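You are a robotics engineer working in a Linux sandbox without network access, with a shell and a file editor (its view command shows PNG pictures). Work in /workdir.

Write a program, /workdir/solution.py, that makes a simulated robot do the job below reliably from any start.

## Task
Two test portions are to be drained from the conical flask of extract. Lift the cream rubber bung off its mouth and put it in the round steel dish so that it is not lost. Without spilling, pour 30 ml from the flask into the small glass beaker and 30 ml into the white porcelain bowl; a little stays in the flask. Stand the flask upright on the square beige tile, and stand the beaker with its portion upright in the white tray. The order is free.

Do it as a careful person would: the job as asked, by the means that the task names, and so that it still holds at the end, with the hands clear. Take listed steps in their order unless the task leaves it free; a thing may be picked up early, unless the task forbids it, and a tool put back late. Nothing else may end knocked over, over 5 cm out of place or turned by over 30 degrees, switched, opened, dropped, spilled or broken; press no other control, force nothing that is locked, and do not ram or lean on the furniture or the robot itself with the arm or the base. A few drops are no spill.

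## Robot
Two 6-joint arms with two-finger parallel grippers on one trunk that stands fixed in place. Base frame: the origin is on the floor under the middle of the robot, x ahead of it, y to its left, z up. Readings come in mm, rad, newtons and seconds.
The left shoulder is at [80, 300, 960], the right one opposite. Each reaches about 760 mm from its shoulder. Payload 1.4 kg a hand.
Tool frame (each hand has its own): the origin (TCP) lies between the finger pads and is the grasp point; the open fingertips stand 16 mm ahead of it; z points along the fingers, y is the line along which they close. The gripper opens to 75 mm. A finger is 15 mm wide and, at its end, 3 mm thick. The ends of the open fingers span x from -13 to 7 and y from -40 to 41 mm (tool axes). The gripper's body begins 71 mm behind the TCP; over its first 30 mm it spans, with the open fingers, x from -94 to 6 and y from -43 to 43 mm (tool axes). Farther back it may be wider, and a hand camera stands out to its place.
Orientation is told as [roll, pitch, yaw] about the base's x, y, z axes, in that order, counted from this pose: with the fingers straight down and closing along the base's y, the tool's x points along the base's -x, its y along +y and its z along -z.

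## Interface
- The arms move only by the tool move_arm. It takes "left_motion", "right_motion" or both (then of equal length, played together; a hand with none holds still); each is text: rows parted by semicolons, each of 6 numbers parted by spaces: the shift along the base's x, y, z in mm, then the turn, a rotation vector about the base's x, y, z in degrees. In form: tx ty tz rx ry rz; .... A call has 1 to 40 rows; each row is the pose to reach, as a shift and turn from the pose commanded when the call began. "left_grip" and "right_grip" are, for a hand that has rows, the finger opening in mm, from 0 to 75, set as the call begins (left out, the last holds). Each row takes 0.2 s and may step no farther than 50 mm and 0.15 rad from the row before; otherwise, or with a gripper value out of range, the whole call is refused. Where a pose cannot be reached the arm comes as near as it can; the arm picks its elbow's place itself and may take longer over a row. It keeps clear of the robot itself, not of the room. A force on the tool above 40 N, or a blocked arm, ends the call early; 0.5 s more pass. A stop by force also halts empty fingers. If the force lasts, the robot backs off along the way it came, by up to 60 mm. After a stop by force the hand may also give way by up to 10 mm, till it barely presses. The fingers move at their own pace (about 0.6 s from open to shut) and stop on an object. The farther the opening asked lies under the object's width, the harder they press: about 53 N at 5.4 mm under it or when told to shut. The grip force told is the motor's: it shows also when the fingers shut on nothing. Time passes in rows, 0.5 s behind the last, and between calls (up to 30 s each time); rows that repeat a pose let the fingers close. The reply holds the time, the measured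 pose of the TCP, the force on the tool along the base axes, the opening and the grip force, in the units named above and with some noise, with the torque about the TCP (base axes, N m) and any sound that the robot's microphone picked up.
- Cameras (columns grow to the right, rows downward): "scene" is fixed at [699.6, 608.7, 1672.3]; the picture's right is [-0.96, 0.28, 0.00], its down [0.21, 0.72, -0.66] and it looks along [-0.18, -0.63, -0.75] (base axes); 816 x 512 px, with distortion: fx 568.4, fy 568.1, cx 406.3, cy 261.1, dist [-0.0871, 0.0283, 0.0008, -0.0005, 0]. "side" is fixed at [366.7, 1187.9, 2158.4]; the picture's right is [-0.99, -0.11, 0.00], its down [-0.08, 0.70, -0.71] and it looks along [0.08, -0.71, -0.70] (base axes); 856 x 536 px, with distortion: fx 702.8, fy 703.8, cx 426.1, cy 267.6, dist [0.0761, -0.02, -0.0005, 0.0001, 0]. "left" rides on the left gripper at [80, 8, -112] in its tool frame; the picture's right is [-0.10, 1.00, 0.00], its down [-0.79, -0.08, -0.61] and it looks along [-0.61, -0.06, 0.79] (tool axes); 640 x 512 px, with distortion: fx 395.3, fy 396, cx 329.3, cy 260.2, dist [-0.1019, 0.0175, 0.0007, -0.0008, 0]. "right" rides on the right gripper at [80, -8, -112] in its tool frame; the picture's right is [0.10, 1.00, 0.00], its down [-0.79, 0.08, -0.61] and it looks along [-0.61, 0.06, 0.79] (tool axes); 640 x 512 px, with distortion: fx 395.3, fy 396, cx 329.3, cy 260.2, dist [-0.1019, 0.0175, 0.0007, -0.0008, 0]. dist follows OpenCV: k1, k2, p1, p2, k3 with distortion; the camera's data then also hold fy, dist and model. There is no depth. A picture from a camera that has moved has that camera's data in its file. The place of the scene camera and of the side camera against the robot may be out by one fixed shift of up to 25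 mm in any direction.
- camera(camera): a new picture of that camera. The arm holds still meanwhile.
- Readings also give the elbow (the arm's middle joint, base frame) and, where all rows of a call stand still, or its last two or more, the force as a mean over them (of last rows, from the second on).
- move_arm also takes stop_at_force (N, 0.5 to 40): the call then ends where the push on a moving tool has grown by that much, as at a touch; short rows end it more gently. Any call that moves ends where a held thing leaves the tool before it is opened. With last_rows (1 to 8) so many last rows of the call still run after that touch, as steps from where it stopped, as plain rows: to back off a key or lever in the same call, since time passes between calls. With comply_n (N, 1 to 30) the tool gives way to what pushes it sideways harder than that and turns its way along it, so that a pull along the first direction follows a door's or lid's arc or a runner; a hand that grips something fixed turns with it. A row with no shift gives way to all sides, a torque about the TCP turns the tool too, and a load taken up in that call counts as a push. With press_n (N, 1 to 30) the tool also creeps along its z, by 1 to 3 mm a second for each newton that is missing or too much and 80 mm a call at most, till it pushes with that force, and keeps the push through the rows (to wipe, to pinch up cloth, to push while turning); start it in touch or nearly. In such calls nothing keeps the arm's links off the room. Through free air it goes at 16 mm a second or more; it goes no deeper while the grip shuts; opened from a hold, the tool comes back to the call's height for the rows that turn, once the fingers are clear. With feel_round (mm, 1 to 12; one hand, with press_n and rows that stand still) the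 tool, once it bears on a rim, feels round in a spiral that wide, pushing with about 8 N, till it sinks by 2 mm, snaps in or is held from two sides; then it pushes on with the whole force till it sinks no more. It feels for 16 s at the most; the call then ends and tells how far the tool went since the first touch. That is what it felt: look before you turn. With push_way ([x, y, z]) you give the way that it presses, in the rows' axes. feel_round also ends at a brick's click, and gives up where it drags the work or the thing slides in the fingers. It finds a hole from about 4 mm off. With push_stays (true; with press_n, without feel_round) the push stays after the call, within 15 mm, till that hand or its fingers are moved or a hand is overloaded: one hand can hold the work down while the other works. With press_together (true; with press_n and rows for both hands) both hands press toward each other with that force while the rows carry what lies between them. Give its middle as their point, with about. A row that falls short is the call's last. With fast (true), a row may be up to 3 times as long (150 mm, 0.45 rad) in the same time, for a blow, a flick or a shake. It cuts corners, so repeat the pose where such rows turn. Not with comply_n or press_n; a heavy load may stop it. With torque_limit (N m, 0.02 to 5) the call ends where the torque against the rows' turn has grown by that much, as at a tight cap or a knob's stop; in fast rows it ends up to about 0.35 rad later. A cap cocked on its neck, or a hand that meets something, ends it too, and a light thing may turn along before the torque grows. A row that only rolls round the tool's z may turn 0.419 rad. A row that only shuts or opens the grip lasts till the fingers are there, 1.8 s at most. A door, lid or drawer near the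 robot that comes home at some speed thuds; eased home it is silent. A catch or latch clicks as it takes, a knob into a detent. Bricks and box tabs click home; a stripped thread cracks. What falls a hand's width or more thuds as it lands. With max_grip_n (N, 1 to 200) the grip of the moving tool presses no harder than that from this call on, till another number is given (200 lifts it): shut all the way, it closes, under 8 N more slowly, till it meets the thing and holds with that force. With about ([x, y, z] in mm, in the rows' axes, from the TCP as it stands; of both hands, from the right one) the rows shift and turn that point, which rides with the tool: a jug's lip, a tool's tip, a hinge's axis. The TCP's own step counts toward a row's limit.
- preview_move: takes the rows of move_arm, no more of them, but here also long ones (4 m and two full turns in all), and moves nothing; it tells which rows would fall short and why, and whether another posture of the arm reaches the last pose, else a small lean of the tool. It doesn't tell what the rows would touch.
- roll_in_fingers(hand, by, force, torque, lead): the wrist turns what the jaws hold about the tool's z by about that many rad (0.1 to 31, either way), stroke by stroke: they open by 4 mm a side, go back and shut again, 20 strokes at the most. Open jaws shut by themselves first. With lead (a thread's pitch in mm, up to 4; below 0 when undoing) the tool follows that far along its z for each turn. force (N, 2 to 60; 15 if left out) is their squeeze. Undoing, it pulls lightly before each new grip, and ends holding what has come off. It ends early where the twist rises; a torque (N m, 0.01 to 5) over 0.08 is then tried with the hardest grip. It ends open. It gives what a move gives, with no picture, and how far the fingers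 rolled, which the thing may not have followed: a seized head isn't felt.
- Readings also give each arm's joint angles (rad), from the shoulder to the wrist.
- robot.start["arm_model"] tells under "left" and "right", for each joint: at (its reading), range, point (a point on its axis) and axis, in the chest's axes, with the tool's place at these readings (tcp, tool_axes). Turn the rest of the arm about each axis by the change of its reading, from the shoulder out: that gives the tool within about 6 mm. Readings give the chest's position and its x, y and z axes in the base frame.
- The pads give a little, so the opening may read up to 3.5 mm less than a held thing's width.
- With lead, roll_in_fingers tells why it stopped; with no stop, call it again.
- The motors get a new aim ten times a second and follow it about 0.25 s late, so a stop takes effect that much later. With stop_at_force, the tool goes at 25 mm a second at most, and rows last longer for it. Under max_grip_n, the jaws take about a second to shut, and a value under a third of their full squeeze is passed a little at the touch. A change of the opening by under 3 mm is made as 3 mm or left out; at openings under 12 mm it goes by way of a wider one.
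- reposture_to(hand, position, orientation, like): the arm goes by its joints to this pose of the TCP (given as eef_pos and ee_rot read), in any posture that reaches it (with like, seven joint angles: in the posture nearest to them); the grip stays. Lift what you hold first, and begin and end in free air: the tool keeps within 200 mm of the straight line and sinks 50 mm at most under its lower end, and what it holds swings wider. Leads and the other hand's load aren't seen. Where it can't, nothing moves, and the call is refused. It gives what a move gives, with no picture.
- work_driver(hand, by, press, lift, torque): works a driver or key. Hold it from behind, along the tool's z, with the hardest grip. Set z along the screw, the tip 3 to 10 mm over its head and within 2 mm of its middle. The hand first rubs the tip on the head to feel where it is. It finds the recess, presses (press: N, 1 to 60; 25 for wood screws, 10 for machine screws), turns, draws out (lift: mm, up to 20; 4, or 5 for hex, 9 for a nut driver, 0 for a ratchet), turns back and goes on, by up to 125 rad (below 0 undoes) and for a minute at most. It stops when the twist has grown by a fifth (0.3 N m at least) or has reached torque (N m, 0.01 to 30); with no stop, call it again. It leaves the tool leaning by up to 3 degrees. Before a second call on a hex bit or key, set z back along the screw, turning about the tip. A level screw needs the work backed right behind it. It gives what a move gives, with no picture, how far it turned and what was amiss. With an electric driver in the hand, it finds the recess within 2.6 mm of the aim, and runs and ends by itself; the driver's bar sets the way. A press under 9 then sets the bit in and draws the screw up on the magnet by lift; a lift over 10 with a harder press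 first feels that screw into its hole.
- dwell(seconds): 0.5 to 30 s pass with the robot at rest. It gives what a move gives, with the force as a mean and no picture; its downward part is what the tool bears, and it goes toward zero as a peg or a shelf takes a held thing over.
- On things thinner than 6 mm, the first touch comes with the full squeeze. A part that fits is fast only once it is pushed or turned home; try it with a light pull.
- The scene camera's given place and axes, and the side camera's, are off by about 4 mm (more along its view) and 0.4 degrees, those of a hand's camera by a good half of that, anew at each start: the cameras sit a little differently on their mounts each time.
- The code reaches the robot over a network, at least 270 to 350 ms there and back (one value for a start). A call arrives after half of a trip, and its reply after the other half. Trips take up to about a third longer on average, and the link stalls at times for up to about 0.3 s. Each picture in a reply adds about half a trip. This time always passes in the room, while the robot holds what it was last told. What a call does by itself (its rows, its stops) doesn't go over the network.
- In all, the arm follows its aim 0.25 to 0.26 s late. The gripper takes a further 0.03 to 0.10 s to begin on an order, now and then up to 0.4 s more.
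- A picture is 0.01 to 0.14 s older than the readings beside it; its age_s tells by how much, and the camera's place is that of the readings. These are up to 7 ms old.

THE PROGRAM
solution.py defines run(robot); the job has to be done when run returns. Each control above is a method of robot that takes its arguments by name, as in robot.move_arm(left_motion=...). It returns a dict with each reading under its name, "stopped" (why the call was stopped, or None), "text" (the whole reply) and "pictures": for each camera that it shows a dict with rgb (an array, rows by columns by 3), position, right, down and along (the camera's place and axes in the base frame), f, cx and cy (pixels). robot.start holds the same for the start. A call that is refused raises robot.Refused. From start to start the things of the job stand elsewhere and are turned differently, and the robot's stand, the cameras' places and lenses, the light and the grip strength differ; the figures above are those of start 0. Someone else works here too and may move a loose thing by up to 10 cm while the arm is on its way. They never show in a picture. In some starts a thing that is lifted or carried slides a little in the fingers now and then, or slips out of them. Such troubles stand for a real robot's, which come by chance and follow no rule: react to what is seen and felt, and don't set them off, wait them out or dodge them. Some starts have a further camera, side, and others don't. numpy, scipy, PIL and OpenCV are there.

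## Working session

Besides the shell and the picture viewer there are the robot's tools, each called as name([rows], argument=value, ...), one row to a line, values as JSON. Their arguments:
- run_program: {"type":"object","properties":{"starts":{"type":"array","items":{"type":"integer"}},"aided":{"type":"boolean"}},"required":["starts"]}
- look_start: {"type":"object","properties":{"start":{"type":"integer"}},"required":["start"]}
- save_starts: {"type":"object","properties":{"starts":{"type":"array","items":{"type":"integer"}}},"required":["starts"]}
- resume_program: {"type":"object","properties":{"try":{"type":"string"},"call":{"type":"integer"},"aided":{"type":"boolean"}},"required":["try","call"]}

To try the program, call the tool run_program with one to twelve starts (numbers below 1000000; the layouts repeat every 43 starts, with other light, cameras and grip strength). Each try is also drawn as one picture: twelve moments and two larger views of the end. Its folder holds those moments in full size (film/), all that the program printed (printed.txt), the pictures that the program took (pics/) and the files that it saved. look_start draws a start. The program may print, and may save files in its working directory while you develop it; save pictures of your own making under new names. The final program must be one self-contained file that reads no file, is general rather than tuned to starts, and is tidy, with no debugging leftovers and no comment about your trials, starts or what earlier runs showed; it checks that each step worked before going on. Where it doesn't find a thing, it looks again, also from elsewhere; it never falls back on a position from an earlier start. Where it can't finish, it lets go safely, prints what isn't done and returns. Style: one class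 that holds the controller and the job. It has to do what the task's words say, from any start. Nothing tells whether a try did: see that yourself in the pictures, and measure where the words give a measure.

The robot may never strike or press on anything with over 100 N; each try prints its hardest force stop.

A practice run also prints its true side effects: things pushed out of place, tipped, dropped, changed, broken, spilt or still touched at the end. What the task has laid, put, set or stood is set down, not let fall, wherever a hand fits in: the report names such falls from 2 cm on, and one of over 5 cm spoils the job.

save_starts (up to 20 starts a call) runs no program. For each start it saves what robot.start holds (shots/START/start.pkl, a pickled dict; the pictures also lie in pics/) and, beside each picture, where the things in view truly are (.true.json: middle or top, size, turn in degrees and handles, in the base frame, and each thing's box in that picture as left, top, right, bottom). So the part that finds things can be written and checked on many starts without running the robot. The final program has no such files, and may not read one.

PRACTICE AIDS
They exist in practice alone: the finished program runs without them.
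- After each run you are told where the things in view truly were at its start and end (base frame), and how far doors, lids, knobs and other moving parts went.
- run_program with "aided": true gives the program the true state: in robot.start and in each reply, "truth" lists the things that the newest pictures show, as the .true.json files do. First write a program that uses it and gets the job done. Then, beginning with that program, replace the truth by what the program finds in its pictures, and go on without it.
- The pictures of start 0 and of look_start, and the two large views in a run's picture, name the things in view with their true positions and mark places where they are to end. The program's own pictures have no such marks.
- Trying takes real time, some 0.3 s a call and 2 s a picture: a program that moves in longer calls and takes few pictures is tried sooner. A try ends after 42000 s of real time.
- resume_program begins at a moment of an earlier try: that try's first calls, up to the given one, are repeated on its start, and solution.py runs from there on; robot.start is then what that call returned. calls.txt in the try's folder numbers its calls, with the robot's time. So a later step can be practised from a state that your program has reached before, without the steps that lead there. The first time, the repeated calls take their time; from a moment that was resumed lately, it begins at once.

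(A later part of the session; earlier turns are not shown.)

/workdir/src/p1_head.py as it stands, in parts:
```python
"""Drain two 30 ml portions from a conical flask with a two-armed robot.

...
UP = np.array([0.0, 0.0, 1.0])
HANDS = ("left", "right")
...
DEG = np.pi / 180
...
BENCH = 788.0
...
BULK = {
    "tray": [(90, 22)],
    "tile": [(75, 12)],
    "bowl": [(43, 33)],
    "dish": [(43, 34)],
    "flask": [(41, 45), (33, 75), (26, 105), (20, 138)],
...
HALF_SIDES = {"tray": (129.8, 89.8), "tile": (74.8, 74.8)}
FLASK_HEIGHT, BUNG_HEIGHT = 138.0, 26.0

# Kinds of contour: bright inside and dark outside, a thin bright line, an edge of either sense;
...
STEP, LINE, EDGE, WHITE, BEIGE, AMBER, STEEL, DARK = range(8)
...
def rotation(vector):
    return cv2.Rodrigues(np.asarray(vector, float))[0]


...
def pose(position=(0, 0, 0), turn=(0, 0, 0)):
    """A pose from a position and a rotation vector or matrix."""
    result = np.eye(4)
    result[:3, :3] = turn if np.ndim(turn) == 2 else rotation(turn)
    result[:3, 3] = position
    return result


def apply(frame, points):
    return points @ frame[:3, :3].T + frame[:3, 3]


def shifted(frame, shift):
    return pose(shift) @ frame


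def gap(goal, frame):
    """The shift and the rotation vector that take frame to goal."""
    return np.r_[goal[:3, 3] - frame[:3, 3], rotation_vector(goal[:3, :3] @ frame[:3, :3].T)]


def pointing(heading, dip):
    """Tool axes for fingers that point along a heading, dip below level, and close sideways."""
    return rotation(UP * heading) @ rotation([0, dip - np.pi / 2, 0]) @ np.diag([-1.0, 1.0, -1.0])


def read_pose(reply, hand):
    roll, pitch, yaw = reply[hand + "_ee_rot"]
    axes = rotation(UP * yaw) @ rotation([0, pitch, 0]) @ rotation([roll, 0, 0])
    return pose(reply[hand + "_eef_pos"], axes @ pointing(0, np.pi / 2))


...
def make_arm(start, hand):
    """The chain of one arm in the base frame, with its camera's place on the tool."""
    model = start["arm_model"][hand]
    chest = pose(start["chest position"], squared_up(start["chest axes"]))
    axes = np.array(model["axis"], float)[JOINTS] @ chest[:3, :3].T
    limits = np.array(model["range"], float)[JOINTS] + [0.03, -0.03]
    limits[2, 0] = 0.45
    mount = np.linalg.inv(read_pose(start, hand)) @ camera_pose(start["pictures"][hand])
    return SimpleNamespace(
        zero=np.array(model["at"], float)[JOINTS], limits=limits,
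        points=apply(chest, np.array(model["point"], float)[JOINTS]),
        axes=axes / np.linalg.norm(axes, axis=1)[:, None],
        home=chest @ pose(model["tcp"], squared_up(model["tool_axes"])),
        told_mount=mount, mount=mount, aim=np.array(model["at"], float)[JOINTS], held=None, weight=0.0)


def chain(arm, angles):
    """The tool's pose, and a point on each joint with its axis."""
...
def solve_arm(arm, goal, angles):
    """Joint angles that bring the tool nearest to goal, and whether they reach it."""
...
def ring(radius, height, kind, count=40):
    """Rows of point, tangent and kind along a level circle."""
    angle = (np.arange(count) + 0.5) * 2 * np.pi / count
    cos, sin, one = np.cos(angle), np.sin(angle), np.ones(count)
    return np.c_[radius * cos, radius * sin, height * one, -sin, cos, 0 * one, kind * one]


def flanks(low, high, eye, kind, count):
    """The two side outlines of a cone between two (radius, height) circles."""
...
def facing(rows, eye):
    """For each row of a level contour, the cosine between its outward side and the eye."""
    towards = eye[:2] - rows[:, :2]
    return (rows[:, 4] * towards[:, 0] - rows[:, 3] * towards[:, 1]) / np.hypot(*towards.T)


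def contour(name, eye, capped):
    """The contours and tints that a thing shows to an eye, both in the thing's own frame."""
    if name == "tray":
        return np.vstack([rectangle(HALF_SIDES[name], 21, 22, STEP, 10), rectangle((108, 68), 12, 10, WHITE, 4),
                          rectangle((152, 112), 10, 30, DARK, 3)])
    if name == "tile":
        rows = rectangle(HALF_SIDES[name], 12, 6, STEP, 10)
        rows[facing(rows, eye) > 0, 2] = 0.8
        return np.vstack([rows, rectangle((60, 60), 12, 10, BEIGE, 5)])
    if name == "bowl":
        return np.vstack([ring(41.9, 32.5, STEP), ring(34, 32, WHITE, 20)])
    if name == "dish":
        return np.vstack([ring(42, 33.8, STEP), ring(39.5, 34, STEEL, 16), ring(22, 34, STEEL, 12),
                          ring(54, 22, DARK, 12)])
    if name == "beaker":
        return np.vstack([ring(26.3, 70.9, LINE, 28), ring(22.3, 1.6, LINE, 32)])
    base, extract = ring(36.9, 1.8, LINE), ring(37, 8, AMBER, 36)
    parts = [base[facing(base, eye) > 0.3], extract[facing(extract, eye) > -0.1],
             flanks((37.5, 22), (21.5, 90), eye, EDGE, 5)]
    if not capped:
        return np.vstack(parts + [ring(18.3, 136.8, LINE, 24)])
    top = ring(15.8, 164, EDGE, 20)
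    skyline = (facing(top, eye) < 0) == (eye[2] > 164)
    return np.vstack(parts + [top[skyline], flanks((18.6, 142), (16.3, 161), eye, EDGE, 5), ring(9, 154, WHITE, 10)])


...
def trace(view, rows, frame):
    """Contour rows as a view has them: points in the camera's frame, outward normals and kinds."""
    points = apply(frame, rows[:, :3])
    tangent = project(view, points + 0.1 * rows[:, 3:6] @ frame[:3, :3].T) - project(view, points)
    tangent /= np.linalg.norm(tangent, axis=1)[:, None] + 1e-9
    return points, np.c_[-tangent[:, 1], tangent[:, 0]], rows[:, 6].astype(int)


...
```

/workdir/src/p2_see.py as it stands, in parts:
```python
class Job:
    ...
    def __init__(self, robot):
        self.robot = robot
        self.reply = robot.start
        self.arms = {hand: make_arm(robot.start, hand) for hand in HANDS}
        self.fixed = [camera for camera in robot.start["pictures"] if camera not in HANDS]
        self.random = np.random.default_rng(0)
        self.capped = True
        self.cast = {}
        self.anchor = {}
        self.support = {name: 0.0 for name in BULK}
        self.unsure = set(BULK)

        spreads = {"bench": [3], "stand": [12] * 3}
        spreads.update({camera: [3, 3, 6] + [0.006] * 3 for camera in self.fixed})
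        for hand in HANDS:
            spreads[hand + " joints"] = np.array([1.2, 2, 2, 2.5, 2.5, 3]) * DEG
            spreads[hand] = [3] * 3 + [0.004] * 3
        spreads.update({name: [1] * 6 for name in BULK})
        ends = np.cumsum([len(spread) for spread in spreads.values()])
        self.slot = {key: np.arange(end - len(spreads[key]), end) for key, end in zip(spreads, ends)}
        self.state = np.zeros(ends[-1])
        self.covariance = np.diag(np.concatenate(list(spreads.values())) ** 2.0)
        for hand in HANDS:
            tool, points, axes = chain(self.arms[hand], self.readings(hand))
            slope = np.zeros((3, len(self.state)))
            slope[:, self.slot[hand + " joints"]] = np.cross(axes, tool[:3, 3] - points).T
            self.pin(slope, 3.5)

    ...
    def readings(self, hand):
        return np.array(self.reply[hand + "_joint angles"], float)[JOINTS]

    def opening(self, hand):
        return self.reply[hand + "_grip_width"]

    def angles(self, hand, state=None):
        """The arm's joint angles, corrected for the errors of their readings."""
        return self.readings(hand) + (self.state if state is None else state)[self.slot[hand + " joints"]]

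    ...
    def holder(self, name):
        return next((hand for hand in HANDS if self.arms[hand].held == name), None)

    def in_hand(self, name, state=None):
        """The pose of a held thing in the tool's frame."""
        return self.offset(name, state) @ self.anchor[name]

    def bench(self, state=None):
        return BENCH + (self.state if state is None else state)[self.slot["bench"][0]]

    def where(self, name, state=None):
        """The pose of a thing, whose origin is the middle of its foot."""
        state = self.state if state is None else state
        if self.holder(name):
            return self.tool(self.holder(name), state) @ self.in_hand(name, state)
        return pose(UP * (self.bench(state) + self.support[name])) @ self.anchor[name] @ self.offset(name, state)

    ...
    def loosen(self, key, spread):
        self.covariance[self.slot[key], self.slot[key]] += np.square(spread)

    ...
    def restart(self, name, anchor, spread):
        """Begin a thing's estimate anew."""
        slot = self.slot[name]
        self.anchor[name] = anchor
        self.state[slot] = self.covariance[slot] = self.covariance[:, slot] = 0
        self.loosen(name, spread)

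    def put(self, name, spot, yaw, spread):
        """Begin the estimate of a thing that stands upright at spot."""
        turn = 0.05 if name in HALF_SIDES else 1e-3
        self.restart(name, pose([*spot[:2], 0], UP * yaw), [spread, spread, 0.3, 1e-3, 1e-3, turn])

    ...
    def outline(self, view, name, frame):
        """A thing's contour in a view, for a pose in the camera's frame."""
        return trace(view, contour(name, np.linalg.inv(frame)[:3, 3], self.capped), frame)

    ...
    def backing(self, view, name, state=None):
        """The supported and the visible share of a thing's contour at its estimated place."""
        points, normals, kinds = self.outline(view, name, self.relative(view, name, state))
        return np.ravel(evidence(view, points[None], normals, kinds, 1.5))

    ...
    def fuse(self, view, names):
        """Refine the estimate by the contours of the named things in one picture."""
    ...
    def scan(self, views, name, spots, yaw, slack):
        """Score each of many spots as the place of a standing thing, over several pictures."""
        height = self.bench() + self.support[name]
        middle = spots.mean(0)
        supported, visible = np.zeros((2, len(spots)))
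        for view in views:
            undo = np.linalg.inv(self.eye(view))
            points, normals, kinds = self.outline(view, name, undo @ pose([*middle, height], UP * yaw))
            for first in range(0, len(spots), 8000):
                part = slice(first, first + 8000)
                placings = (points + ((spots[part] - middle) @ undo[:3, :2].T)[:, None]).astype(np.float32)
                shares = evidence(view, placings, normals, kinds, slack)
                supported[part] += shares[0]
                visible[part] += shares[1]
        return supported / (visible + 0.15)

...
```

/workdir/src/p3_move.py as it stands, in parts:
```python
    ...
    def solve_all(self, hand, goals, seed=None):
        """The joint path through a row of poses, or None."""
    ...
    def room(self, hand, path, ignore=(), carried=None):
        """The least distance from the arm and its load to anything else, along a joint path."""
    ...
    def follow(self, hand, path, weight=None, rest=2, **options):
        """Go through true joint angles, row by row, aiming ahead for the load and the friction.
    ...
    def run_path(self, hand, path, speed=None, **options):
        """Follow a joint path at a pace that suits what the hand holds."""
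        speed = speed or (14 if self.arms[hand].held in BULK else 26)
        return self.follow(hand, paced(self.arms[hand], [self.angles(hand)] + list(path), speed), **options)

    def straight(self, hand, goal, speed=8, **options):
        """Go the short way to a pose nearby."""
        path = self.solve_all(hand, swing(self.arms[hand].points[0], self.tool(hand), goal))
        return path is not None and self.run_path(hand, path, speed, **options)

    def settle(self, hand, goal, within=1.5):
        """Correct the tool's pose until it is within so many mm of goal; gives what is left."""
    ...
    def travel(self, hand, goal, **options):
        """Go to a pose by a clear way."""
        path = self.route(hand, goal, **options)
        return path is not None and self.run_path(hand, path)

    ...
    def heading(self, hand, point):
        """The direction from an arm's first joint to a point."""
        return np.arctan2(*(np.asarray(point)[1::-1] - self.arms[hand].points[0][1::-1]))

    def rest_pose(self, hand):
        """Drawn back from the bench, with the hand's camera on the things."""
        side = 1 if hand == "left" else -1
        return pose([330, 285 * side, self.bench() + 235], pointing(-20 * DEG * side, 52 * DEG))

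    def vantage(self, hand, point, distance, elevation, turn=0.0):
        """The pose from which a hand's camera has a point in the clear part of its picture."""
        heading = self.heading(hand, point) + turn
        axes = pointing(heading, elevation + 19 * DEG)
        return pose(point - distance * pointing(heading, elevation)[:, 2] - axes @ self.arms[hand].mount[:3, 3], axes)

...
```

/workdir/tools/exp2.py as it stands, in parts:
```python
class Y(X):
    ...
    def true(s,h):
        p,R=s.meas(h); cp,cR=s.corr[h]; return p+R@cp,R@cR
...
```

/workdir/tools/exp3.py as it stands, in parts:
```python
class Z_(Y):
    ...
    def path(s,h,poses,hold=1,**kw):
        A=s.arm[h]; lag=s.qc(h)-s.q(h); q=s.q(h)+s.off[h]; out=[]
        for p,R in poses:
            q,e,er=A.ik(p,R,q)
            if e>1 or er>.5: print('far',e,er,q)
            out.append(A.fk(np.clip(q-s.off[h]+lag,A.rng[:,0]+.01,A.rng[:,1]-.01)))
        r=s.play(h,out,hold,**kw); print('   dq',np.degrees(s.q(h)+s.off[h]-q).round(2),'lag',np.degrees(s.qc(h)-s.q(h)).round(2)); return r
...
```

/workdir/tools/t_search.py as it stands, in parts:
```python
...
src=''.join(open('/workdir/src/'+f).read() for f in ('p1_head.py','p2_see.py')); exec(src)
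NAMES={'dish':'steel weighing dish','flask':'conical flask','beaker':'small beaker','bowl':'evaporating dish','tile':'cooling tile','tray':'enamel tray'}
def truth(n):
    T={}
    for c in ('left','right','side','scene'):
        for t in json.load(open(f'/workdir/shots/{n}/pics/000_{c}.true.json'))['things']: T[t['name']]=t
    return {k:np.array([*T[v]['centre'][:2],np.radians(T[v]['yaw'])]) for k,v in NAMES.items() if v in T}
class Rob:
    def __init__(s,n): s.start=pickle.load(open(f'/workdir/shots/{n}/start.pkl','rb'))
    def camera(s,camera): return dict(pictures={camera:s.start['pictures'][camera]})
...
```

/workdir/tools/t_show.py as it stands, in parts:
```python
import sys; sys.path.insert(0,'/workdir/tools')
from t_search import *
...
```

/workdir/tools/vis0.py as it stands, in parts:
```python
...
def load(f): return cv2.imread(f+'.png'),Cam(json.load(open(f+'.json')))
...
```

```bash
cd /workdir; cat > tools/lab.py <<'E'
import sys,os,json,pickle,time,numpy as np,cv2,glob
sys.path.insert(0,'/workdir/tools')
src=''.join(open(f).read() for f in sorted(glob.glob('/workdir/src/p*.py'))); exec(compile(src,'sol','exec'))
NAMES={'dish':'steel weighing dish','flask':'conical flask','beaker':'small beaker','bowl':'evaporating dish','tile':'cooling tile','tray':'enamel tray'}
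def truth(n):
    T={}
    for c in ('left','right','side','scene'):
        f=f'/workdir/shots/{n}/pics/000_{c}.true.json'
        if os.path.exists(f):
            for t in json.load(open(f))['things']: T[t['name']]=t
    return {k:np.array([*T[v]['centre'][:2],np.radians(T[v]['yaw'])]) for k,v in NAMES.items() if v in T}
class Rob:
    def __init__(s,n): s.start=pickle.load(open(f'/workdir/shots/{n}/start.pkl','rb'))
    def camera(s,camera): return dict(pictures={camera:s.start['pictures'][camera]})
def known(n,rob=None):
    j=Job(rob or Rob(n)); X=truth(n)
    for a in X: j.put(a,X[a],X[a][2],.5); j.unsure.discard(a)
    return j,X
E
cat > tools/k1.py <<'E'
from lab import *
def pourframe(lip,psi,sig,th):
    R=rotation(UP*psi)@rotation([0,th,0])@rotation(-UP*sig)
    return pose(lip-R@[16.5*np.cos(sig),16.5*np.sin(sig),138],R)
d=float(sys.argv[1])*DEG
for n in range(40):
    j,X=known(n); j.capped=False; arm=j.arms['right']
    T=pose([-5,0,110],pointing(0,d)); G=np.linalg.inv(T)
    arm.held='flask'; j.restart('flask',G,[1]*6); arm.weight=2
    out='%2d'%n
    for v,h in (('beaker',90),('bowl',58)):
        c=j.where(v)[:3,3]; hd=j.heading('right',c); out+=' | %s %3d '%(v[:3],np.hypot(*(c-arm.points[0])[:2]))
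        for sig in (-70,-45,0,30,45,60,75):
            ok=0
            for dh in (-60,-40,-20,0,20,40,60):
                psi=hd+(sig+dh)*DEG; u=np.array([np.cos(psi),np.sin(psi),0])
                fr=[pourframe(c-8*u+UP*(h+max(0,88-th)*1.7),psi,sig*DEG,th*DEG)@T for th in (20,50,75,88,104)]
                seed=arm.zero.copy(); seed[0]+=hd; seed[3]=0
                p=j.solve_all('right',fr,seed)
                if p is not None and j.room('right',p,('arm',))>5: ok+=1
            out+=' %d'%ok
    print(out)
E
export OMP_NUM_THREADS=1 OPENBLAS_NUM_THREADS=1; cd tools; (timeout 500 python k1.py 8 > /tmp/a.txt &  timeout 500 python k1.py 20 > /tmp/b.txt; wait); paste /tmp/a.txt /tmp/b.txt
```

```text
 0 | bea 641  0 0 0 0 0 0 0 | bow 513  5 0 0 3 0 0 5	 0 | bea 641  0 0 0 0 0 0 0 | bow 513  4 0 0 2 0 0 0
 1 | bea 584  0 0 0 0 0 0 0 | bow 524  0 0 0 0 0 0 1	 1 | bea 584  0 0 0 0 0 0 0 | bow 524  0 0 0 0 0 0 0
 2 | bea 595  0 0 0 0 0 0 0 | bow 582  1 0 0 2 0 0 3	 2 | bea 595  0 0 0 0 0 0 0 | bow 582  2 0 0 1 0 0 0
 3 | bea 688  0 0 0 0 0 0 0 | bow 528  2 0 0 0 0 0 2	 3 | bea 688  0 0 0 0 0 0 0 | bow 528  2 0 0 0 0 0 0
 4 | bea 553  0 0 0 0 0 0 0 | bow 479  3 0 0 3 0 0 5	 4 | bea 553  0 0 0 0 0 0 0 | bow 479  2 0 0 3 0 0 0
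 5 | bea 731  0 0 0 0 0 0 0 | bow 572  2 0 0 0 0 0 0	 5 | bea 731  0 0 0 0 0 0 0 | bow 572  2 0 0 0 0 0 0
 6 | bea 653  0 0 0 0 0 0 0 | bow 561  3 0 0 1 0 0 2	 6 | bea 653  0 0 0 0 0 0 0 | bow 561  0 0 0 1 0 0 0
 7 | bea 623  0 0 0 0 0 0 0 | bow 555  0 0 0 0 0 0 0	 7 | bea 623  0 0 0 0 0 0 0 | bow 555  0 0 0 0 0 0 0
 8 | bea 570  0 0 0 0 0 0 0 | bow 487  4 0 0 0 0 0 2	 8 | bea 570  0 0 0 0 0 0 0 | bow 487  2 0 0 0 0 0 0
 9 | bea 582  0 0 0 0 0 0 0 | bow 490  0 0 0 0 0 0 0	 9 | bea 582  0 0 0 0 0 0 0 | bow 490  0 0 0 0 0 0 0
10 | bea 566  0 0 0 0 0 0 0 | bow 524  0 0 0 0 0 0 0	10 | bea 566  0 0 0 0 0 0 0 | bow 524  0 0 0 0 0 0 0
11 | bea 567  0 0 0 0 0 0 0 | bow 492  0 0 0 0 0 0 1	11 | bea 567  0 0 0 0 0 0 0 | bow 492  0 0 0 0 0 0 0
12 | bea 674  0 0 0 0 0 0 0 | bow 599  2 0 0 1 0 0 3	12 | bea 674  0 0 0 0 0 0 0 | bow 599  2 0 0 0 0 0 0
13 | bea 647  0 0 0 0 0 0 0 | bow 666  0 0 0 0 0 0 2	13 | bea 647  0 0 0 0 0 0 0 | bow 666  0 0 0 0 0 0 0
14 | bea 646  0 0 0 0 0 0 0 | bow 577  2 0 0 1 0 0 3	14 | bea 646  0 0 0 0 0 0 0 | bow 577  1 0 0 1 0 0 0
15 | bea 646  0 0 0 0 0 0 0 | bow 535  5 0 0 2 0 0 5	15 | bea 646  0 0 0 0 0 0 0 | bow 535  4 0 0 2 0 0 0
16 | bea 721  0 0 0 0 0 0 0 | bow 580  1 0 0 0 0 0 1	16 | bea 721  0 0 0 0 0 0 0 | bow 580  1 0 0 0 0 0 0
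17 | bea 546  0 0 0 0 0 0 0 | bow 511  2 0 0 0 0 0 1	17 | bea 546  0 0 0 0 0 0 0 | bow 511  1 0 0 0 0 0 0
18 | bea 679  0 0 0 0 0 0 0 | bow 574  3 0 0 2 0 0 5	18 | bea 679  0 0 0 0 0 0 0 | bow 574  3 0 0 1 0 0 0
19 | bea 540  0 0 0 0 0 0 0 | bow 495  2 0 0 0 0 0 2	19 | bea 540  0 0 0 0 0 0 0 | bow 495  0 0 0 0 0 0 0
20 | bea 647  0 0 0 0 0 0 0 | bow 505  4 0 0 0 0 0 1	20 | bea 647  0 0 0 0 0 0 0 | bow 505  2 0 0 0 0 0 0
21 | bea 572  0 0 0 0 0 0 0 | bow 513  0 0 0 0 0 0 1	21 | bea 572  0 0 0 0 0 0 0 | bow 513  0 0 0 0 0 0 0
22 | bea 565  0 0 0 0 0 0 0 | bow 513  2 0 0 3 0 0 4	22 | bea 565  0 0 0 0 0 0 0 | bow 513  1 0 0 2 0 0 0
23 | bea 701  0 0 0 0 0 0 0 | bow 583  4 0 0 1 0 0 2	23 | bea 701  0 0 0 0 0 0 0 | bow 583  2 0 0 1 0 0 0
24 | bea 656  0 0 0 0 0 0 0 | bow 508  1 0 0 0 0 0 1	24 | bea 656  0 0 0 0 0 0 0 | bow 508  1 0 0 0 0 0 0
25 | bea 760  0 0 0 0 0 0 0 | bow 593  4 0 0 1 0 0 2	25 | bea 760  0 0 0 0 0 0 0 | bow 593  4 0 0 1 0 0 0
26 | bea 686  0 0 0 0 0 0 0 | bow 555  4 0 0 2 0 0 5	26 | bea 686  0 0 0 0 0 0 0 | bow 555  4 0 0 2 0 0 0
27 | bea 543  0 0 0 0 0 0 0 | bow 482  3 0 0 3 0 0 5	27 | bea 543  0 0 0 0 0 0 0 | bow 482  2 0 0 3 0 0 0
28 | bea 599  0 0 0 0 0 0 0 | bow 548  0 0 0 0 0 0 0	28 | bea 599  0 0 0 0 0 0 0 | bow 548  0 0 0 0 0 0 0
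29 | bea 589  0 0 0 0 0 0 0 | bow 526  3 0 0 3 0 0 5	29 | bea 589  0 0 0 0 0 0 0 | bow 526  2 0 0 2 0 0 0
30 | bea 608  0 0 0 0 0 0 0 | bow 485  5 0 0 3 0 0 5	30 | bea 608  0 0 0 0 0 0 0 | bow 485  4 0 0 2 0 0 0
31 | bea 724  0 0 0 0 0 0 0 | bow 637  3 0 0 0 0 0 4	31 | bea 724  0 0 0 0 0 0 0 | bow 637  2 0 0 0 0 0 0
32 | bea 645  0 0 0 0 0 0 0 | bow 510  5 0 0 3 0 0 5	32 | bea 645  0 0 0 0 0 0 0 | bow 510  4 0 0 2 0 0 0
33 | bea 598  0 0 0 0 0 0 0 | bow 493  2 0 0 0 0 0 2	33 | bea 598  0 0 0 0 0 0 0 | bow 493  1 0 0 0 0 0 0
34 | bea 621  0 0 0 0 0 0 0 | bow 509  0 0 0 0 0 0 0	34 | bea 621  0 0 0 0 0 0 0 | bow 509  0 0 0 0 0 0 0
35 | bea 712  0 0 0 0 0 0 0 | bow 631  3 0 0 0 0 0 4	35 | bea 712  0 0 0 0 0 0 0 | bow 631  2 0 0 0 0 0 0
36 | bea 584  0 0 0 0 0 0 0 | bow 498  0 0 0 0 0 0 0	36 | bea 584  0 0 0 0 0 0 0 | bow 498  0 0 0 0 0 0 0
37 | bea 522  0 0 0 0 0 0 0 | bow 454  0 0 0 0 0 0 0	37 | bea 522  0 0 0 0 0 0 0 | bow 454  0 0 0 0 0 0 0
38 | bea 679  0 0 0 0 0 0 0 | bow 601  0 0 0 1 0 0 0	38 | bea 679  0 0 0 0 0 0 0 | bow 601  0 0 0 0 0 0 0
39 | bea 591  0 0 0 0 0 0 0 | bow 497  0 0 0 0 0 0 1	39 | bea 591  0 0 0 0 0 0 0 | bow 497  0 0 0 0 0 0 0
```

```bash
cd /workdir/tools; cat > k1.py <<'E'
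from lab import *
def pourframe(lip,psi,sig,th):
    R=rotation(UP*psi)@rotation([0,th,0])@rotation(-UP*sig)
    return pose(lip-R@[16.5*np.cos(sig),16.5*np.sin(sig),138],R)
d=float(sys.argv[1])*DEG; zf=float(sys.argv[2])
for n in range(0,40,2):
    j,X=known(n); j.capped=False; arm=j.arms['right']
    T=pose([-5,0,zf],pointing(0,d)); G=np.linalg.inv(T)
    arm.held='flask'; j.restart('flask',G,[1]*6); arm.weight=2
    out='%2d'%n
    for v,h in (('beaker',72),('bowl',33)):
        c=j.where(v)[:3,3]; hd=j.heading('right',c); out+=' | %s %3d '%(v[:3],np.hypot(*(c-arm.points[0])[:2]))
        for sig in (-70,-45,0,30,45,60,75):
            best='  -'
            for up in (15,22,30,40,55):
              ok=0
              for dh in (-60,-40,-20,0,20,40,60):
                psi=hd+(sig+dh)*DEG; u=np.array([np.cos(psi),np.sin(psi),0])
                fr=[pourframe(c-8*u+UP*(h+up+max(0,88-th)*2.2),psi,sig*DEG,th*DEG)@T for th in (20,60,88,102)]
                seed=arm.zero.copy(); seed[0]+=hd; seed[3]=0
                p=j.solve_all('right',fr,seed)
                if p is not None and j.room('right',p,('arm',))>5: ok+=1; break
              if ok: best='%3d'%up; break
            out+=best
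    print(out)
E
export OMP_NUM_THREADS=1 OPENBLAS_NUM_THREADS=1; (timeout 550 python k1.py 8 110 > /tmp/a.txt &  timeout 550 python k1.py 8 95 > /tmp/b.txt; wait); paste /tmp/a.txt /tmp/b.txt
```

```text
 0 | bea 641  22 15  -  - 15 22 22 | bow 513  22 15  - 15 15 22 22	 0 | bea 641  15 15  -  - 15 15 22 | bow 513  22 15  - 15 15 22 22
 2 | bea 595  22 15  -  - 15 22 22 | bow 582  22  -  - 15 15 22 22	 2 | bea 595  15 15  - 15 15 15 22 | bow 582  22 15  - 15 15 22 22
 4 | bea 553  22 15  - 15 15 22 22 | bow 479  22 15  - 15 15 22 22	 4 | bea 553  15 15  - 15 15 15 22 | bow 479  22 15  - 15 15 22 22
 6 | bea 653  22 15  -  - 15 22 22 | bow 561  22 15  - 15 15 22 22	 6 | bea 653  15 15  -  - 15 15 22 | bow 561  22 15  - 15 15 22 22
 8 | bea 570  22 15  - 15 15 22 22 | bow 487  22 15  - 30 15 22 22	 8 | bea 570  15 15  - 15 15 15 22 | bow 487  22 15  - 15 15 22 22
10 | bea 566  22 15  - 15 15 22 22 | bow 524  55 15  - 40 15 30 55	10 | bea 566  15 15  - 15 15 15 22 | bow 524  40 15  - 40 22 40 55
12 | bea 674  22 15  -  - 15 22 22 | bow 599  22 15  - 15 15 22 22	12 | bea 674  15 15  -  - 15 15 22 | bow 599  22 15  - 15 15 22 22
14 | bea 646  22 15  -  - 15 22 22 | bow 577  22 15  - 15 15 22 22	14 | bea 646  15 15  -  - 15 15 22 | bow 577  22 15  - 15 15 22 22
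16 | bea 721  22  -  -  -  -  - 22 | bow 580  22 15  - 40 15 22 22	16 | bea 721  15  -  -  -  - 15 22 | bow 580  22 15  - 40 15 30 55
18 | bea 679  22  -  -  -  - 22 22 | bow 574  22 15  - 15 15 22 22	18 | bea 679  15 15  -  - 15 15 22 | bow 574  22 15  - 15 15 22 22
20 | bea 647  22 15  -  - 15 22 22 | bow 505  22 15  - 55 15 22 22	20 | bea 647  15 15  -  - 15 15 22 | bow 505  22 15  - 55 15 22 22
22 | bea 565  22 15  - 15 15 22 22 | bow 513  22 15  - 15 15 22 22	22 | bea 565  15 15  - 15 15 15 22 | bow 513  22 15  - 15 15 22 22
24 | bea 656  22 15  -  - 15 22 22 | bow 508  22 15  - 22 15 22 22	24 | bea 656  15 15  -  - 15 15 22 | bow 508  22 15  - 22 15 22 22
26 | bea 686  22  -  -  -  - 22 22 | bow 555  22 15  - 15 15 22 22	26 | bea 686  15  -  -  -  - 15 22 | bow 555  22 15  - 15 15 22 22
28 | bea 599  22 15  -  - 15 22 22 | bow 548  55 15  - 55 15 22 40	28 | bea 599  15 15  -  - 15 15 22 | bow 548  40 15  - 55 15 30 55
30 | bea 608  22 15  -  - 15 22 22 | bow 485  22 15  - 15 15 22 22	30 | bea 608  15 15  -  - 15 15 22 | bow 485  22 15  - 15 15 22 22
32 | bea 645  22 15  -  - 15 22 22 | bow 510  22 15  - 15 15 22 22	32 | bea 645  15 15  -  - 15 15 22 | bow 510  22 15  - 15 15 22 22
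34 | bea 621  22 15  -  - 15 22 22 | bow 509  40 15  - 55 15 22 22	34 | bea 621  15 15  -  - 15 15 22 | bow 509  22 15  - 55 15 22 22
36 | bea 584  22 15  - 15 15 22 22 | bow 498  55 15  - 55 15 22 55	36 | bea 584  15 15  - 15 15 15 22 | bow 498  22 15  - 55 15 30 55
38 | bea 679  22  -  -  -  - 22 22 | bow 601  55 22  - 15 15 30 55	38 | bea 679  15 15  -  - 15 15 22 | bow 601  55 15  - 15 15 30 55
```

```bash
cd /workdir; python - <<'E'
import re
p=open('src/p1_head.py').read()
p=p.replace('''FLASK_HEIGHT, BUNG_HEIGHT = 138.0, 26.0
''','''FLASK_HEIGHT, BUNG_HEIGHT, LIP_RADIUS = 138.0, 26.0, 16.5
FLOORS = {"tile": 12.0, "tray": 3.0, None: 0.0}

# How a thing is taken: height of the tool's point on it, how far that stops short of its axis, dips
# of the fingers (degrees, the best first), squeeze (N), the opening that it leaves, its weight (N).
GRASPS = {
    "bung": SimpleNamespace(height=153, short=2, dips=(24, 15, 34, 6), force=20, width=31.5, weight=0.3),
    "flask": SimpleNamespace(height=105, short=5, dips=(18, 26, 10, 34, 3), force=200, width=37.0, weight=2.05),
    "beaker": SimpleNamespace(height=46, short=0, dips=(42, 52, 34, 62), force=25, width=50.0, weight=0.5),
}
# How far before a vessel's middle the flask's lip is held, as the stream leaves it in an arc.
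SETBACK = {"beaker": 11.0, "bowl": 17.0}
''')
p=p.replace('''def gap(goal, frame):''','''def backed(frame, distance):
    """A tool pose drawn back along its fingers."""
    return frame @ pose([0, 0, -distance])


def gap(goal, frame):''')
p=p.replace('''def contour(name, eye, capped):''','''def contour(name, eye, capped, held):''')
p=p.replace('''    base, extract = ring(36.9, 1.8, LINE), ring(37, 8, AMBER, 36)
    parts = [base[facing(base, eye) > 0.3], extract[facing(extract, eye) > -0.1],
             flanks((37.5, 22), (21.5, 90), eye, EDGE, 5)]
''','''    base, extract = ring(36.9, 1.8, LINE), ring(37, 8, AMBER, 36)
    parts = [base[facing(base, eye) > 0.3], flanks((37.5, 22), (21.5, 90), eye, EDGE, 10 if held else 5)]
    if not held:
        parts.append(extract[facing(extract, eye) > -0.1])
''')
open('src/p1_head.py','w').write(p)
p=open('src/p2_see.py').read()
p=p.replace('''        return trace(view, contour(name, np.linalg.inv(frame)[:3, 3], self.capped), frame)''','''        return trace(view, contour(name, np.linalg.inv(frame)[:3, 3], self.capped, self.holder(name)), frame)''')
p=p.replace('''        for view in views:
            self.fuse(view, standing)
        shares = {}
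''','''        carried = [name for name in self.anchor if self.holder(name)]
        for name in carried:
            self.loosen(name, [1, 0.1, 1, 0, 0.015, 0.004])
        for view in views:
            self.fuse(view, standing + carried)
        shares = {name: np.array([self.backing(view, name) for view in views]) for name in carried}
''')
open('src/p2_see.py','w').write(p)
E
cat > src/p4_job.py <<'E'

    # ------------------------------------------------------------ picking and placing

    def spot(self, name):
        return self.where("flask" if name == "bung" else name)[:3, 3]

    def seed(self, hand, point):
        """Joint angles from which to solve for a pose near a point."""
        return np.array([self.heading(hand, point), 0.9, 1.6, -0.3, np.pi / 2, 0.0])

    def clear_path(self, hand, goals, margin, ignore=(), carried=None):
        """Whether an arm reaches a row of poses and keeps a margin to all else, the other arm aside."""
        path = self.solve_all(hand, goals, self.seed(hand, goals[0][:3, 3]))
        return path is not None and self.room(hand, path, ("arm", *ignore), carried) >= margin

    def inspect(self, hand, point):
        """Look at a point from close by, if the hand can get there."""
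        for distance, elevation in ((280, 38), (330, 30), (330, 48), (400, 30), (480, 25)):
            if self.travel(hand, self.vantage(hand, point, distance, elevation * DEG), margin=30):
                break
        return self.look(hand)

    def grasp_pose(self, name, heading, dip, foot=None):
        axes = pointing(heading, dip)
        foot = self.spot(name) if foot is None else foot
        return pose(foot + UP * GRASPS[name].height - GRASPS[name].short * axes[:, 2], axes)

    def grip_of(self, name, dip):
        """The pose that a thing has in the tool's frame when it is taken with this dip."""
        return np.linalg.inv(self.grasp_pose(name, 0, dip, np.zeros(3)))

    def grasps(self, hand, name):
        """The ways (heading, dip) in which a hand can take a thing, the best first."""
        owner = "flask" if name == "bung" else name
        for margin in (14, 7):
            for turn in (0, -15, 15, -30, 30, -45, 45, -60, 60):
                for dip in np.array(GRASPS[name].dips) * DEG:
                    heading = self.heading(hand, self.spot(name)) + turn * DEG
                    goal = self.grasp_pose(name, heading, dip)
                    stops = [self.standoff(goal), backed(goal, 30), backed(goal, -8), self.lifted(goal)]
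                    if self.clear_path(hand, stops, margin, [owner]):
                        yield heading, dip

    @staticmethod
    def standoff(goal):
        return shifted(backed(goal, 62), UP * 12)

    @staticmethod
    def lifted(goal):
        return shifted(backed(goal, 8), UP * 40)

    def reach_for(self, hand, name, suits):
        """Bring the open fingers round a thing, following it if it is moved meanwhile."""
        owner = "flask" if name == "bung" else name
        for _ in range(4):
            self.inspect(hand, self.spot(name) + UP * 0.4 * GRASPS[name].height)
            way = next((way for way in self.grasps(hand, name) if suits(way[1])), None)
            if way is None:
                return False
            planned = self.spot(name)
            if not self.travel(hand, self.standoff(self.grasp_pose(name, *way))):
                continue
            for distance in (20, 0, None):
                self.look(hand)
                if np.linalg.norm(self.spot(name) - planned) > 12:
                    break
                goal = self.grasp_pose(name, *way)
                if distance is None:
                    if self.settle(hand, goal) < 5:
                        return True
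                elif not self.straight(hand, backed(goal, distance)):
                    break
            self.straight(hand, self.standoff(self.tool(hand)))
        return False

    def holds(self, hand, name):
        return abs(self.opening(hand) - GRASPS[name].width) < 7

    def pick(self, hand, name, suits=lambda dip: True):
        """Take a thing and lift it a little; suits tells which dips will do for what follows."""
        arm, grasp = self.arms[hand], GRASPS[name]
        for _ in range(3):
            self.grip(hand, 75)
            if not self.reach_for(hand, name, suits):
                return False
            self.grip(hand, 0, grasp.force)
            tool = self.tool(hand)
            if self.holds(hand, name):
                grip = np.linalg.inv(tool) @ pose(self.spot(name), UP * np.arctan2(tool[1, 2], tool[0, 2]))
                grip[1, 3] -= apply(grip, UP * grasp.height)[1]
                arm.held = name
                if name == "bung":
                    self.capped = False
                else:
                    self.restart(name, grip, [1.5, 0.4, 1.5, 1e-3, 0.02, 0.01])
                self.follow(hand, [self.angles(hand)] * 4, weight=0.8 * grasp.weight, rest=0)
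                self.straight(hand, self.lifted(tool), speed=6, weight=grasp.weight)
                if self.holds(hand, name):
                    self.look(hand)
                    return True
            self.let_go(hand, 75)
        return False

    def let_go(self, hand, opening):
        """Open the fingers and draw them away from what they held."""
        self.grip(hand, opening)
        self.arms[hand].held, self.arms[hand].weight = None, 0.0
        self.straight(hand, self.standoff(self.tool(hand)))

    def standing_poses(self, hand, name, grip, spots):
        """The tool poses that stand a thing, held with this grip, on one of the spots."""
        for margin in (14, 7):
            for spot in spots:
                for turn in (0, -15, 15, -30, 30, -45, 45):
                    frame = pose(spot, UP * (self.heading(hand, spot) + turn * DEG))
                    goal = frame @ np.linalg.inv(grip)
                    if (self.clear_path(hand, [backed(goal, -6), self.standoff(goal)], margin, [name], ("none", None))
                            and self.clear_path(hand, [self.lifted(goal)], margin, [], (name, grip))):
                        yield frame

    def spots_on(self, hand, support, name):
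        """Places for a thing well inside the tile or the tray, the middle first."""
        frame = self.where(support)
        slack = np.array(HALF_SIDES[support]) - BULK[name][0][0] - (14 if support == "tile" else 28)
        grid = [np.array([a, b]) * slack for a in (0, -0.5, 0.5, -1, 1) for b in (0, -0.5, 0.5, -1, 1)]
        spots = [apply(frame, np.r_[offset, FLOORS[support]]) for offset in sorted(grid, key=np.linalg.norm)]
        return spots

    def stand(self, hand, name, support, spots):
        """Stand the held thing upright on one of the places that spots() gives."""
        arm = self.arms[hand]
        for _ in range(4):
            frame = next(self.standing_poses(hand, name, self.in_hand(name), spots()), None)
            if frame is None:
                return False
            base = (lambda: self.where(support)) if support else (lambda: pose(UP * self.bench()))
            local = np.linalg.inv(base()) @ frame

            def goal(height):
                return shifted(base() @ local, UP * height) @ np.linalg.inv(self.in_hand(name))

            if not self.travel(hand, self.lifted(goal(0))):
                continue
            self.look(*HANDS)
            if np.linalg.norm(gap(base() @ local, frame)[:3]) > 12:
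                continue
            self.straight(hand, goal(9), speed=6)
            self.look(hand)
            self.settle(hand, goal(5), within=2)
            self.straight(hand, goal(-3), speed=1.5, weight=0.0)
            resting = self.where(name)
            self.support[name] = FLOORS[support]
            self.put(name, resting[:3, 3], 0, 3)
            arm.held = None
            self.let_go(hand, 75)
            return True
        return False

    def stow_bung(self, hand):
        """Set the held bung down in the dish."""
        for _ in range(4):
            planned = self.spot("dish")
            self.inspect(hand, planned + UP * 20)
            planned = self.spot("dish")
            ways = [pointing(self.heading(hand, planned) + turn * DEG, dip * DEG)
                    for turn in (0, -20, 20, -40, 40) for dip in (46, 54, 62, 72)]
            axes = next((axes for axes in ways if self.clear_path(
                hand, [pose(planned + UP * height, axes) for height in (26, 75)], 10, ["dish"])), None)
            if axes is None or not self.travel(hand, pose(planned + UP * 85, axes)):
                continue
            self.look(hand)
            if np.linalg.norm(self.spot("dish") - planned) > 12:
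                continue
            self.straight(hand, pose(self.spot("dish") + UP * 45, axes))
            self.look(hand)
            self.settle(hand, pose(self.spot("dish") + UP * 36, axes))
            self.straight(hand, pose(self.spot("dish") + UP * 25, axes), speed=2, weight=0.0)
            self.grip(hand, 48)
            self.arms[hand].held = None
            self.straight(hand, pose(self.spot("dish") + UP * 90, axes))
            self.grip(hand, 75)
            return True
        return False

    # ------------------------------------------------------------ pouring

    def pour_pose(self, vessel, plan, tilt, grip=None):
        """The tool's pose that has the flask's lip over a vessel at a tilt."""
        grip = self.in_hand("flask") if grip is None else grip
        axes = rotation(UP * plan.heading) @ rotation([0, tilt, 0]) @ rotation(-UP * plan.side)
        height = BULK[vessel][-1][1] + plan.height + max(0, 183 * np.cos(tilt) - 14)
        lip = self.spot(vessel) + UP * height - SETBACK[vessel] * rotation(UP * plan.heading)[:, 0]
        foot = lip - axes @ [LIP_RADIUS * np.cos(plan.side), LIP_RADIUS * np.sin(plan.side), FLASK_HEIGHT]
        return pose(foot, axes) @ np.linalg.inv(grip)

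    def plan_pour(self, hand, vessel, grip):
        """A way to tip the flask over a vessel that the arm can follow to the end, or None."""
        for height in (22, 29, 38):
            for side in POUR_SIDES:
                for turn in (0, 20, -20, 40, -40, 60):
                    heading = self.heading(hand, self.spot(vessel)) + (side + turn) * DEG
                    plan = SimpleNamespace(heading=heading, side=side * DEG, height=height)
                    goals = [self.pour_pose(vessel, plan, tilt * DEG, grip) for tilt in (0, 25, 50, 70, 85, 95, 106)]
                    if self.clear_path(hand, goals, 6, (), ("flask", grip)):
                        return plan
        return None

    def tip(self, hand, vessel, plan, start, end, speed):
        """Tip the flask from one tilt to another about its lip."""
        tilts = np.linspace(start, end, int(abs(end - start) / (4 * DEG)) + 2)[1:]
        path = self.solve_all(hand, [self.pour_pose(vessel, plan, tilt) for tilt in tilts])
        return path is not None and self.run_path(hand, path, speed)
E
cat > tools/mock.py <<'E'
from lab import *
import lab
class Mock:
    def __init__(s,n):
        s.start=pickle.load(open(f'/workdir/shots/{n}/start.pkl','rb')); s.start['truth']=[]
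        for c in ('scene','left','right','side'): s.start['truth']+=json.load(open(f'/workdir/shots/{n}/pics/000_{c}.true.json'))['things']
        s.A={h:make_arm(s.start,h) for h in HANDS}; s.q={h:a.zero.copy() for h,a in s.A.items()}; s.t=0; s.n=0; s.w={h:75. for h in HANDS}; s.job=None; s.calls=0
    def rep(s):
        r={k:v for k,v in s.start.items() if k not in('pictures','arm_model')}; r['t']=round(s.t,1); r['stopped']=None
        for h,a in s.A.items():
            q=s.q[h]-(s.job.sag(h,s.q[h],s.job.arms[h].weight) if s.job else 0)
            r[h+'_joint angles']=np.insert(q,2,0).round(3); r[h+'_grip_width']=s.w[h]; r[h+'_eef_pos']=chain(a,q)[0][:3,3]
        return r
    def move_arm(s,**k):
        s.calls+=1; assert s.calls<1500
        for h,a in s.A.items():
            if h+'_motion' in k:
                T=chain(a,s.q[h])[0]; rows=np.array([[float(v) for v in r.split()] for r in k[h+'_motion'].split(';')]); assert len(rows)<=40
                last=T
                for r in rows:
                    G=pose(T[:3,3]+r[:3],rotation(r[3:]*DEG)@T[:3,:3]); g=gap(G,last); last=G
                    assert np.linalg.norm(g[:3])<50 and np.linalg.norm(g[3:])<.15,g
                    s.q[h],ok=solve_arm(a,G,s.q[h]); s.t+=.2
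                    if not ok: print('mock: short row')
            if h+'_grip' in k:
                s.w[h]=k[h+'_grip']
                if s.w[h]==0:
                    z=s.job.tool(h)[2,3]-BENCH; s.w[h]=31.5 if z>140 else 37 if z>80 else 50
        s.t+=.9; return s.rep()
    def camera(s,camera): s.n+=1; s.t+=.5; return dict(stopped=None,pictures={camera:s.start['pictures'][camera]},truth=s.start['truth'])
def blind(cls,n):
    X=truth(n)
    class B(cls):
        def __init__(s,r):
            cls.__init__(s,r); r.job=s
        def look(s,*h): s.robot.n+=len(h)+2; return [],{k:np.array([[.8,1]]*(2+len(h))) for k in BULK}
        def survey(s):
            for h in HANDS: assert s.travel(h,s.rest_pose(h))
            for a in X: s.put(a,X[a],X[a][2],.5); s.unsure.discard(a)
    return B
E
cat > tools/m1.py <<'E'
from mock import *
lab.POUR_SIDES=(60,50,70,-55,-68)
for n in map(int,sys.argv[1:]):
    r=Mock(n); t0=time.time(); j=blind(Job,n)(r); j.survey(); out='%2d'%n
    ok=j.pick('right','bung') and j.stow_bung('right'); out+=' bung %d'%ok
    if ok:
        ok=j.pick('right','flask'); out+=' flask %d'%ok
    if ok:
        T=j.tool('right'); out+=' dip %2d'%(-np.arcsin(T[2,2])/DEG)
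        for v in ('beaker','bowl'):
            p=j.plan_pour('right',v,j.in_hand('flask'))
            if p is None: out+=' %s NONE'%v; continue
            ok=j.travel('right',j.pour_pose(v,p,0)) and j.tip('right',v,p,0,100*DEG,14) and j.tip('right',v,p,100*DEG,0,14)
            out+=' %s(%d,%d,%d) %d'%(v,p.side/DEG,(p.heading-p.side-j.heading('right',j.spot(v)))/DEG,p.height,ok)
        ok=j.stand('right','flask','tile',lambda:j.spots_on('right','tile','flask')); out+=' tile %d'%ok
    ok=j.travel('right',j.rest_pose('right')); out+=' rest %d'%ok
    ok=j.pick('left','beaker'); out+=' beaker %d'%ok
    if ok: ok=j.stand('left','beaker','tray',lambda:j.spots_on('left','tray','beaker')); out+=' tray %d'%ok
    print(out,'sim %d calls %d pics %d real %d'%(r.t,r.calls,r.n,time.time()-t0),flush=True)
E
export OMP_NUM_THREADS=1 OPENBLAS_NUM_THREADS=1; cd tools; (timeout 550 python m1.py $(seq 0 19) > /tmp/a.txt 2>&1 &  timeout 550 python m1.py $(seq 20 39) > /tmp/b.txt 2>&1; wait); cat /tmp/a.txt /tmp/b.txt
```

```text
 0 bung 0 rest 1 beaker 1 tray 1 sim 146 calls 55 pics 70 real 1
 1 bung 0 rest 1 beaker 1 tray 0 sim 124 calls 47 pics 63 real 1
 2 bung 0 rest 1 beaker 1 tray 1 sim 67 calls 24 pics 25 real 1
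 3 bung 0 rest 1 beaker 1 tray 1 sim 96 calls 37 pics 49 real 0
 4 bung 0 rest 1 beaker 1 tray 1 sim 97 calls 37 pics 49 real 1
 5 bung 0 rest 1 beaker 1 tray 1 sim 149 calls 55 pics 70 real 1
 6 bung 0 rest 1 beaker 1 tray 1 sim 146 calls 55 pics 70 real 1
 7 bung 0 rest 1 beaker 1 tray 1 sim 145 calls 55 pics 70 real 0
 8 bung 0 rest 1 beaker 1 tray 1 sim 158 calls 61 pics 85 real 1
 9 bung 0 rest 1 beaker 1 tray 1 sim 149 calls 55 pics 70 real 0
10 bung 0 rest 1 beaker 1 tray 0 sim 125 calls 47 pics 63 real 1
11 bung 0 rest 1 beaker 1 tray 1 sim 151 calls 55 pics 70 real 1
12 bung 0 rest 1 beaker 1 tray 1 sim 68 calls 24 pics 25 real 1
13 bung 0 rest 1 beaker 1 tray 1 sim 66 calls 24 pics 25 real 1
14 bung 0 rest 1 beaker 1 tray 1 sim 147 calls 55 pics 70 real 1
15 bung 0 rest 1 beaker 1 tray 1 sim 148 calls 55 pics 70 real 0
16 bung 0 rest 1 beaker 1 tray 1 sim 67 calls 24 pics 25 real 1
17 bung 1 flask 0 rest 1 beaker 1 tray 1 sim 222 calls 84 pics 106 real 1
18 bung 0 rest 1 beaker 1 tray 1 sim 145 calls 55 pics 70 real 1
19 bung 0 rest 1 beaker 1 tray 0 sim 74 calls 29 pics 42 real 1
20 bung 0 rest 1 beaker 1 tray 1 sim 149 calls 55 pics 70 real 0
21 bung 0 rest 1 beaker 1 tray 1 sim 98 calls 37 pics 49 real 1
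22 bung 0 rest 1 beaker 1 tray 0 sim 122 calls 47 pics 63 real 1
23 bung 0 rest 1 beaker 1 tray 1 sim 67 calls 24 pics 25 real 0
24 bung 0 rest 1 beaker 1 tray 1 sim 151 calls 55 pics 70 real 1
25 bung 0 rest 1 beaker 1 tray 1 sim 67 calls 24 pics 25 real 0
26 bung 0 rest 1 beaker 1 tray 1 sim 151 calls 55 pics 70 real 1
27 bung 0 rest 1 beaker 1 tray 1 sim 99 calls 37 pics 49 real 0
28 bung 0 rest 1 beaker 1 tray 1 sim 152 calls 55 pics 70 real 1
29 bung 0 rest 1 beaker 1 tray 1 sim 145 calls 55 pics 70 real 1
30 bung 0 rest 1 beaker 1 tray 1 sim 67 calls 24 pics 25 real 0
31 bung 0 rest 1 beaker 1 tray 1 sim 66 calls 24 pics 25 real 1
32 bung 0 rest 1 beaker 1 tray 1 sim 151 calls 55 pics 70 real 1
33 bung 0 rest 1 beaker 1 tray 1 sim 150 calls 55 pics 70 real 1
34 bung 0 rest 1 beaker 1 tray 1 sim 149 calls 55 pics 70 real 0
35 bung 0 rest 1 beaker 1 tray 1 sim 67 calls 24 pics 25 real 0
36 bung 1 flask 1 dip 24 beaker(59,0,22) 1 bowl(50,60,22) 1 tile 1 rest 1 beaker 1 tray 1 sim 256 calls 88 pics 92 real 1
37 bung 0 rest 1 beaker 1 tray 1 sim 98 calls 37 pics 49 real 1
38 bung 0 rest 1 beaker 1 tray 1 sim 66 calls 24 pics 25 real 0
39 bung 0 rest 1 beaker 1 tray 1 sim 146 calls 55 pics 70 real 1
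```

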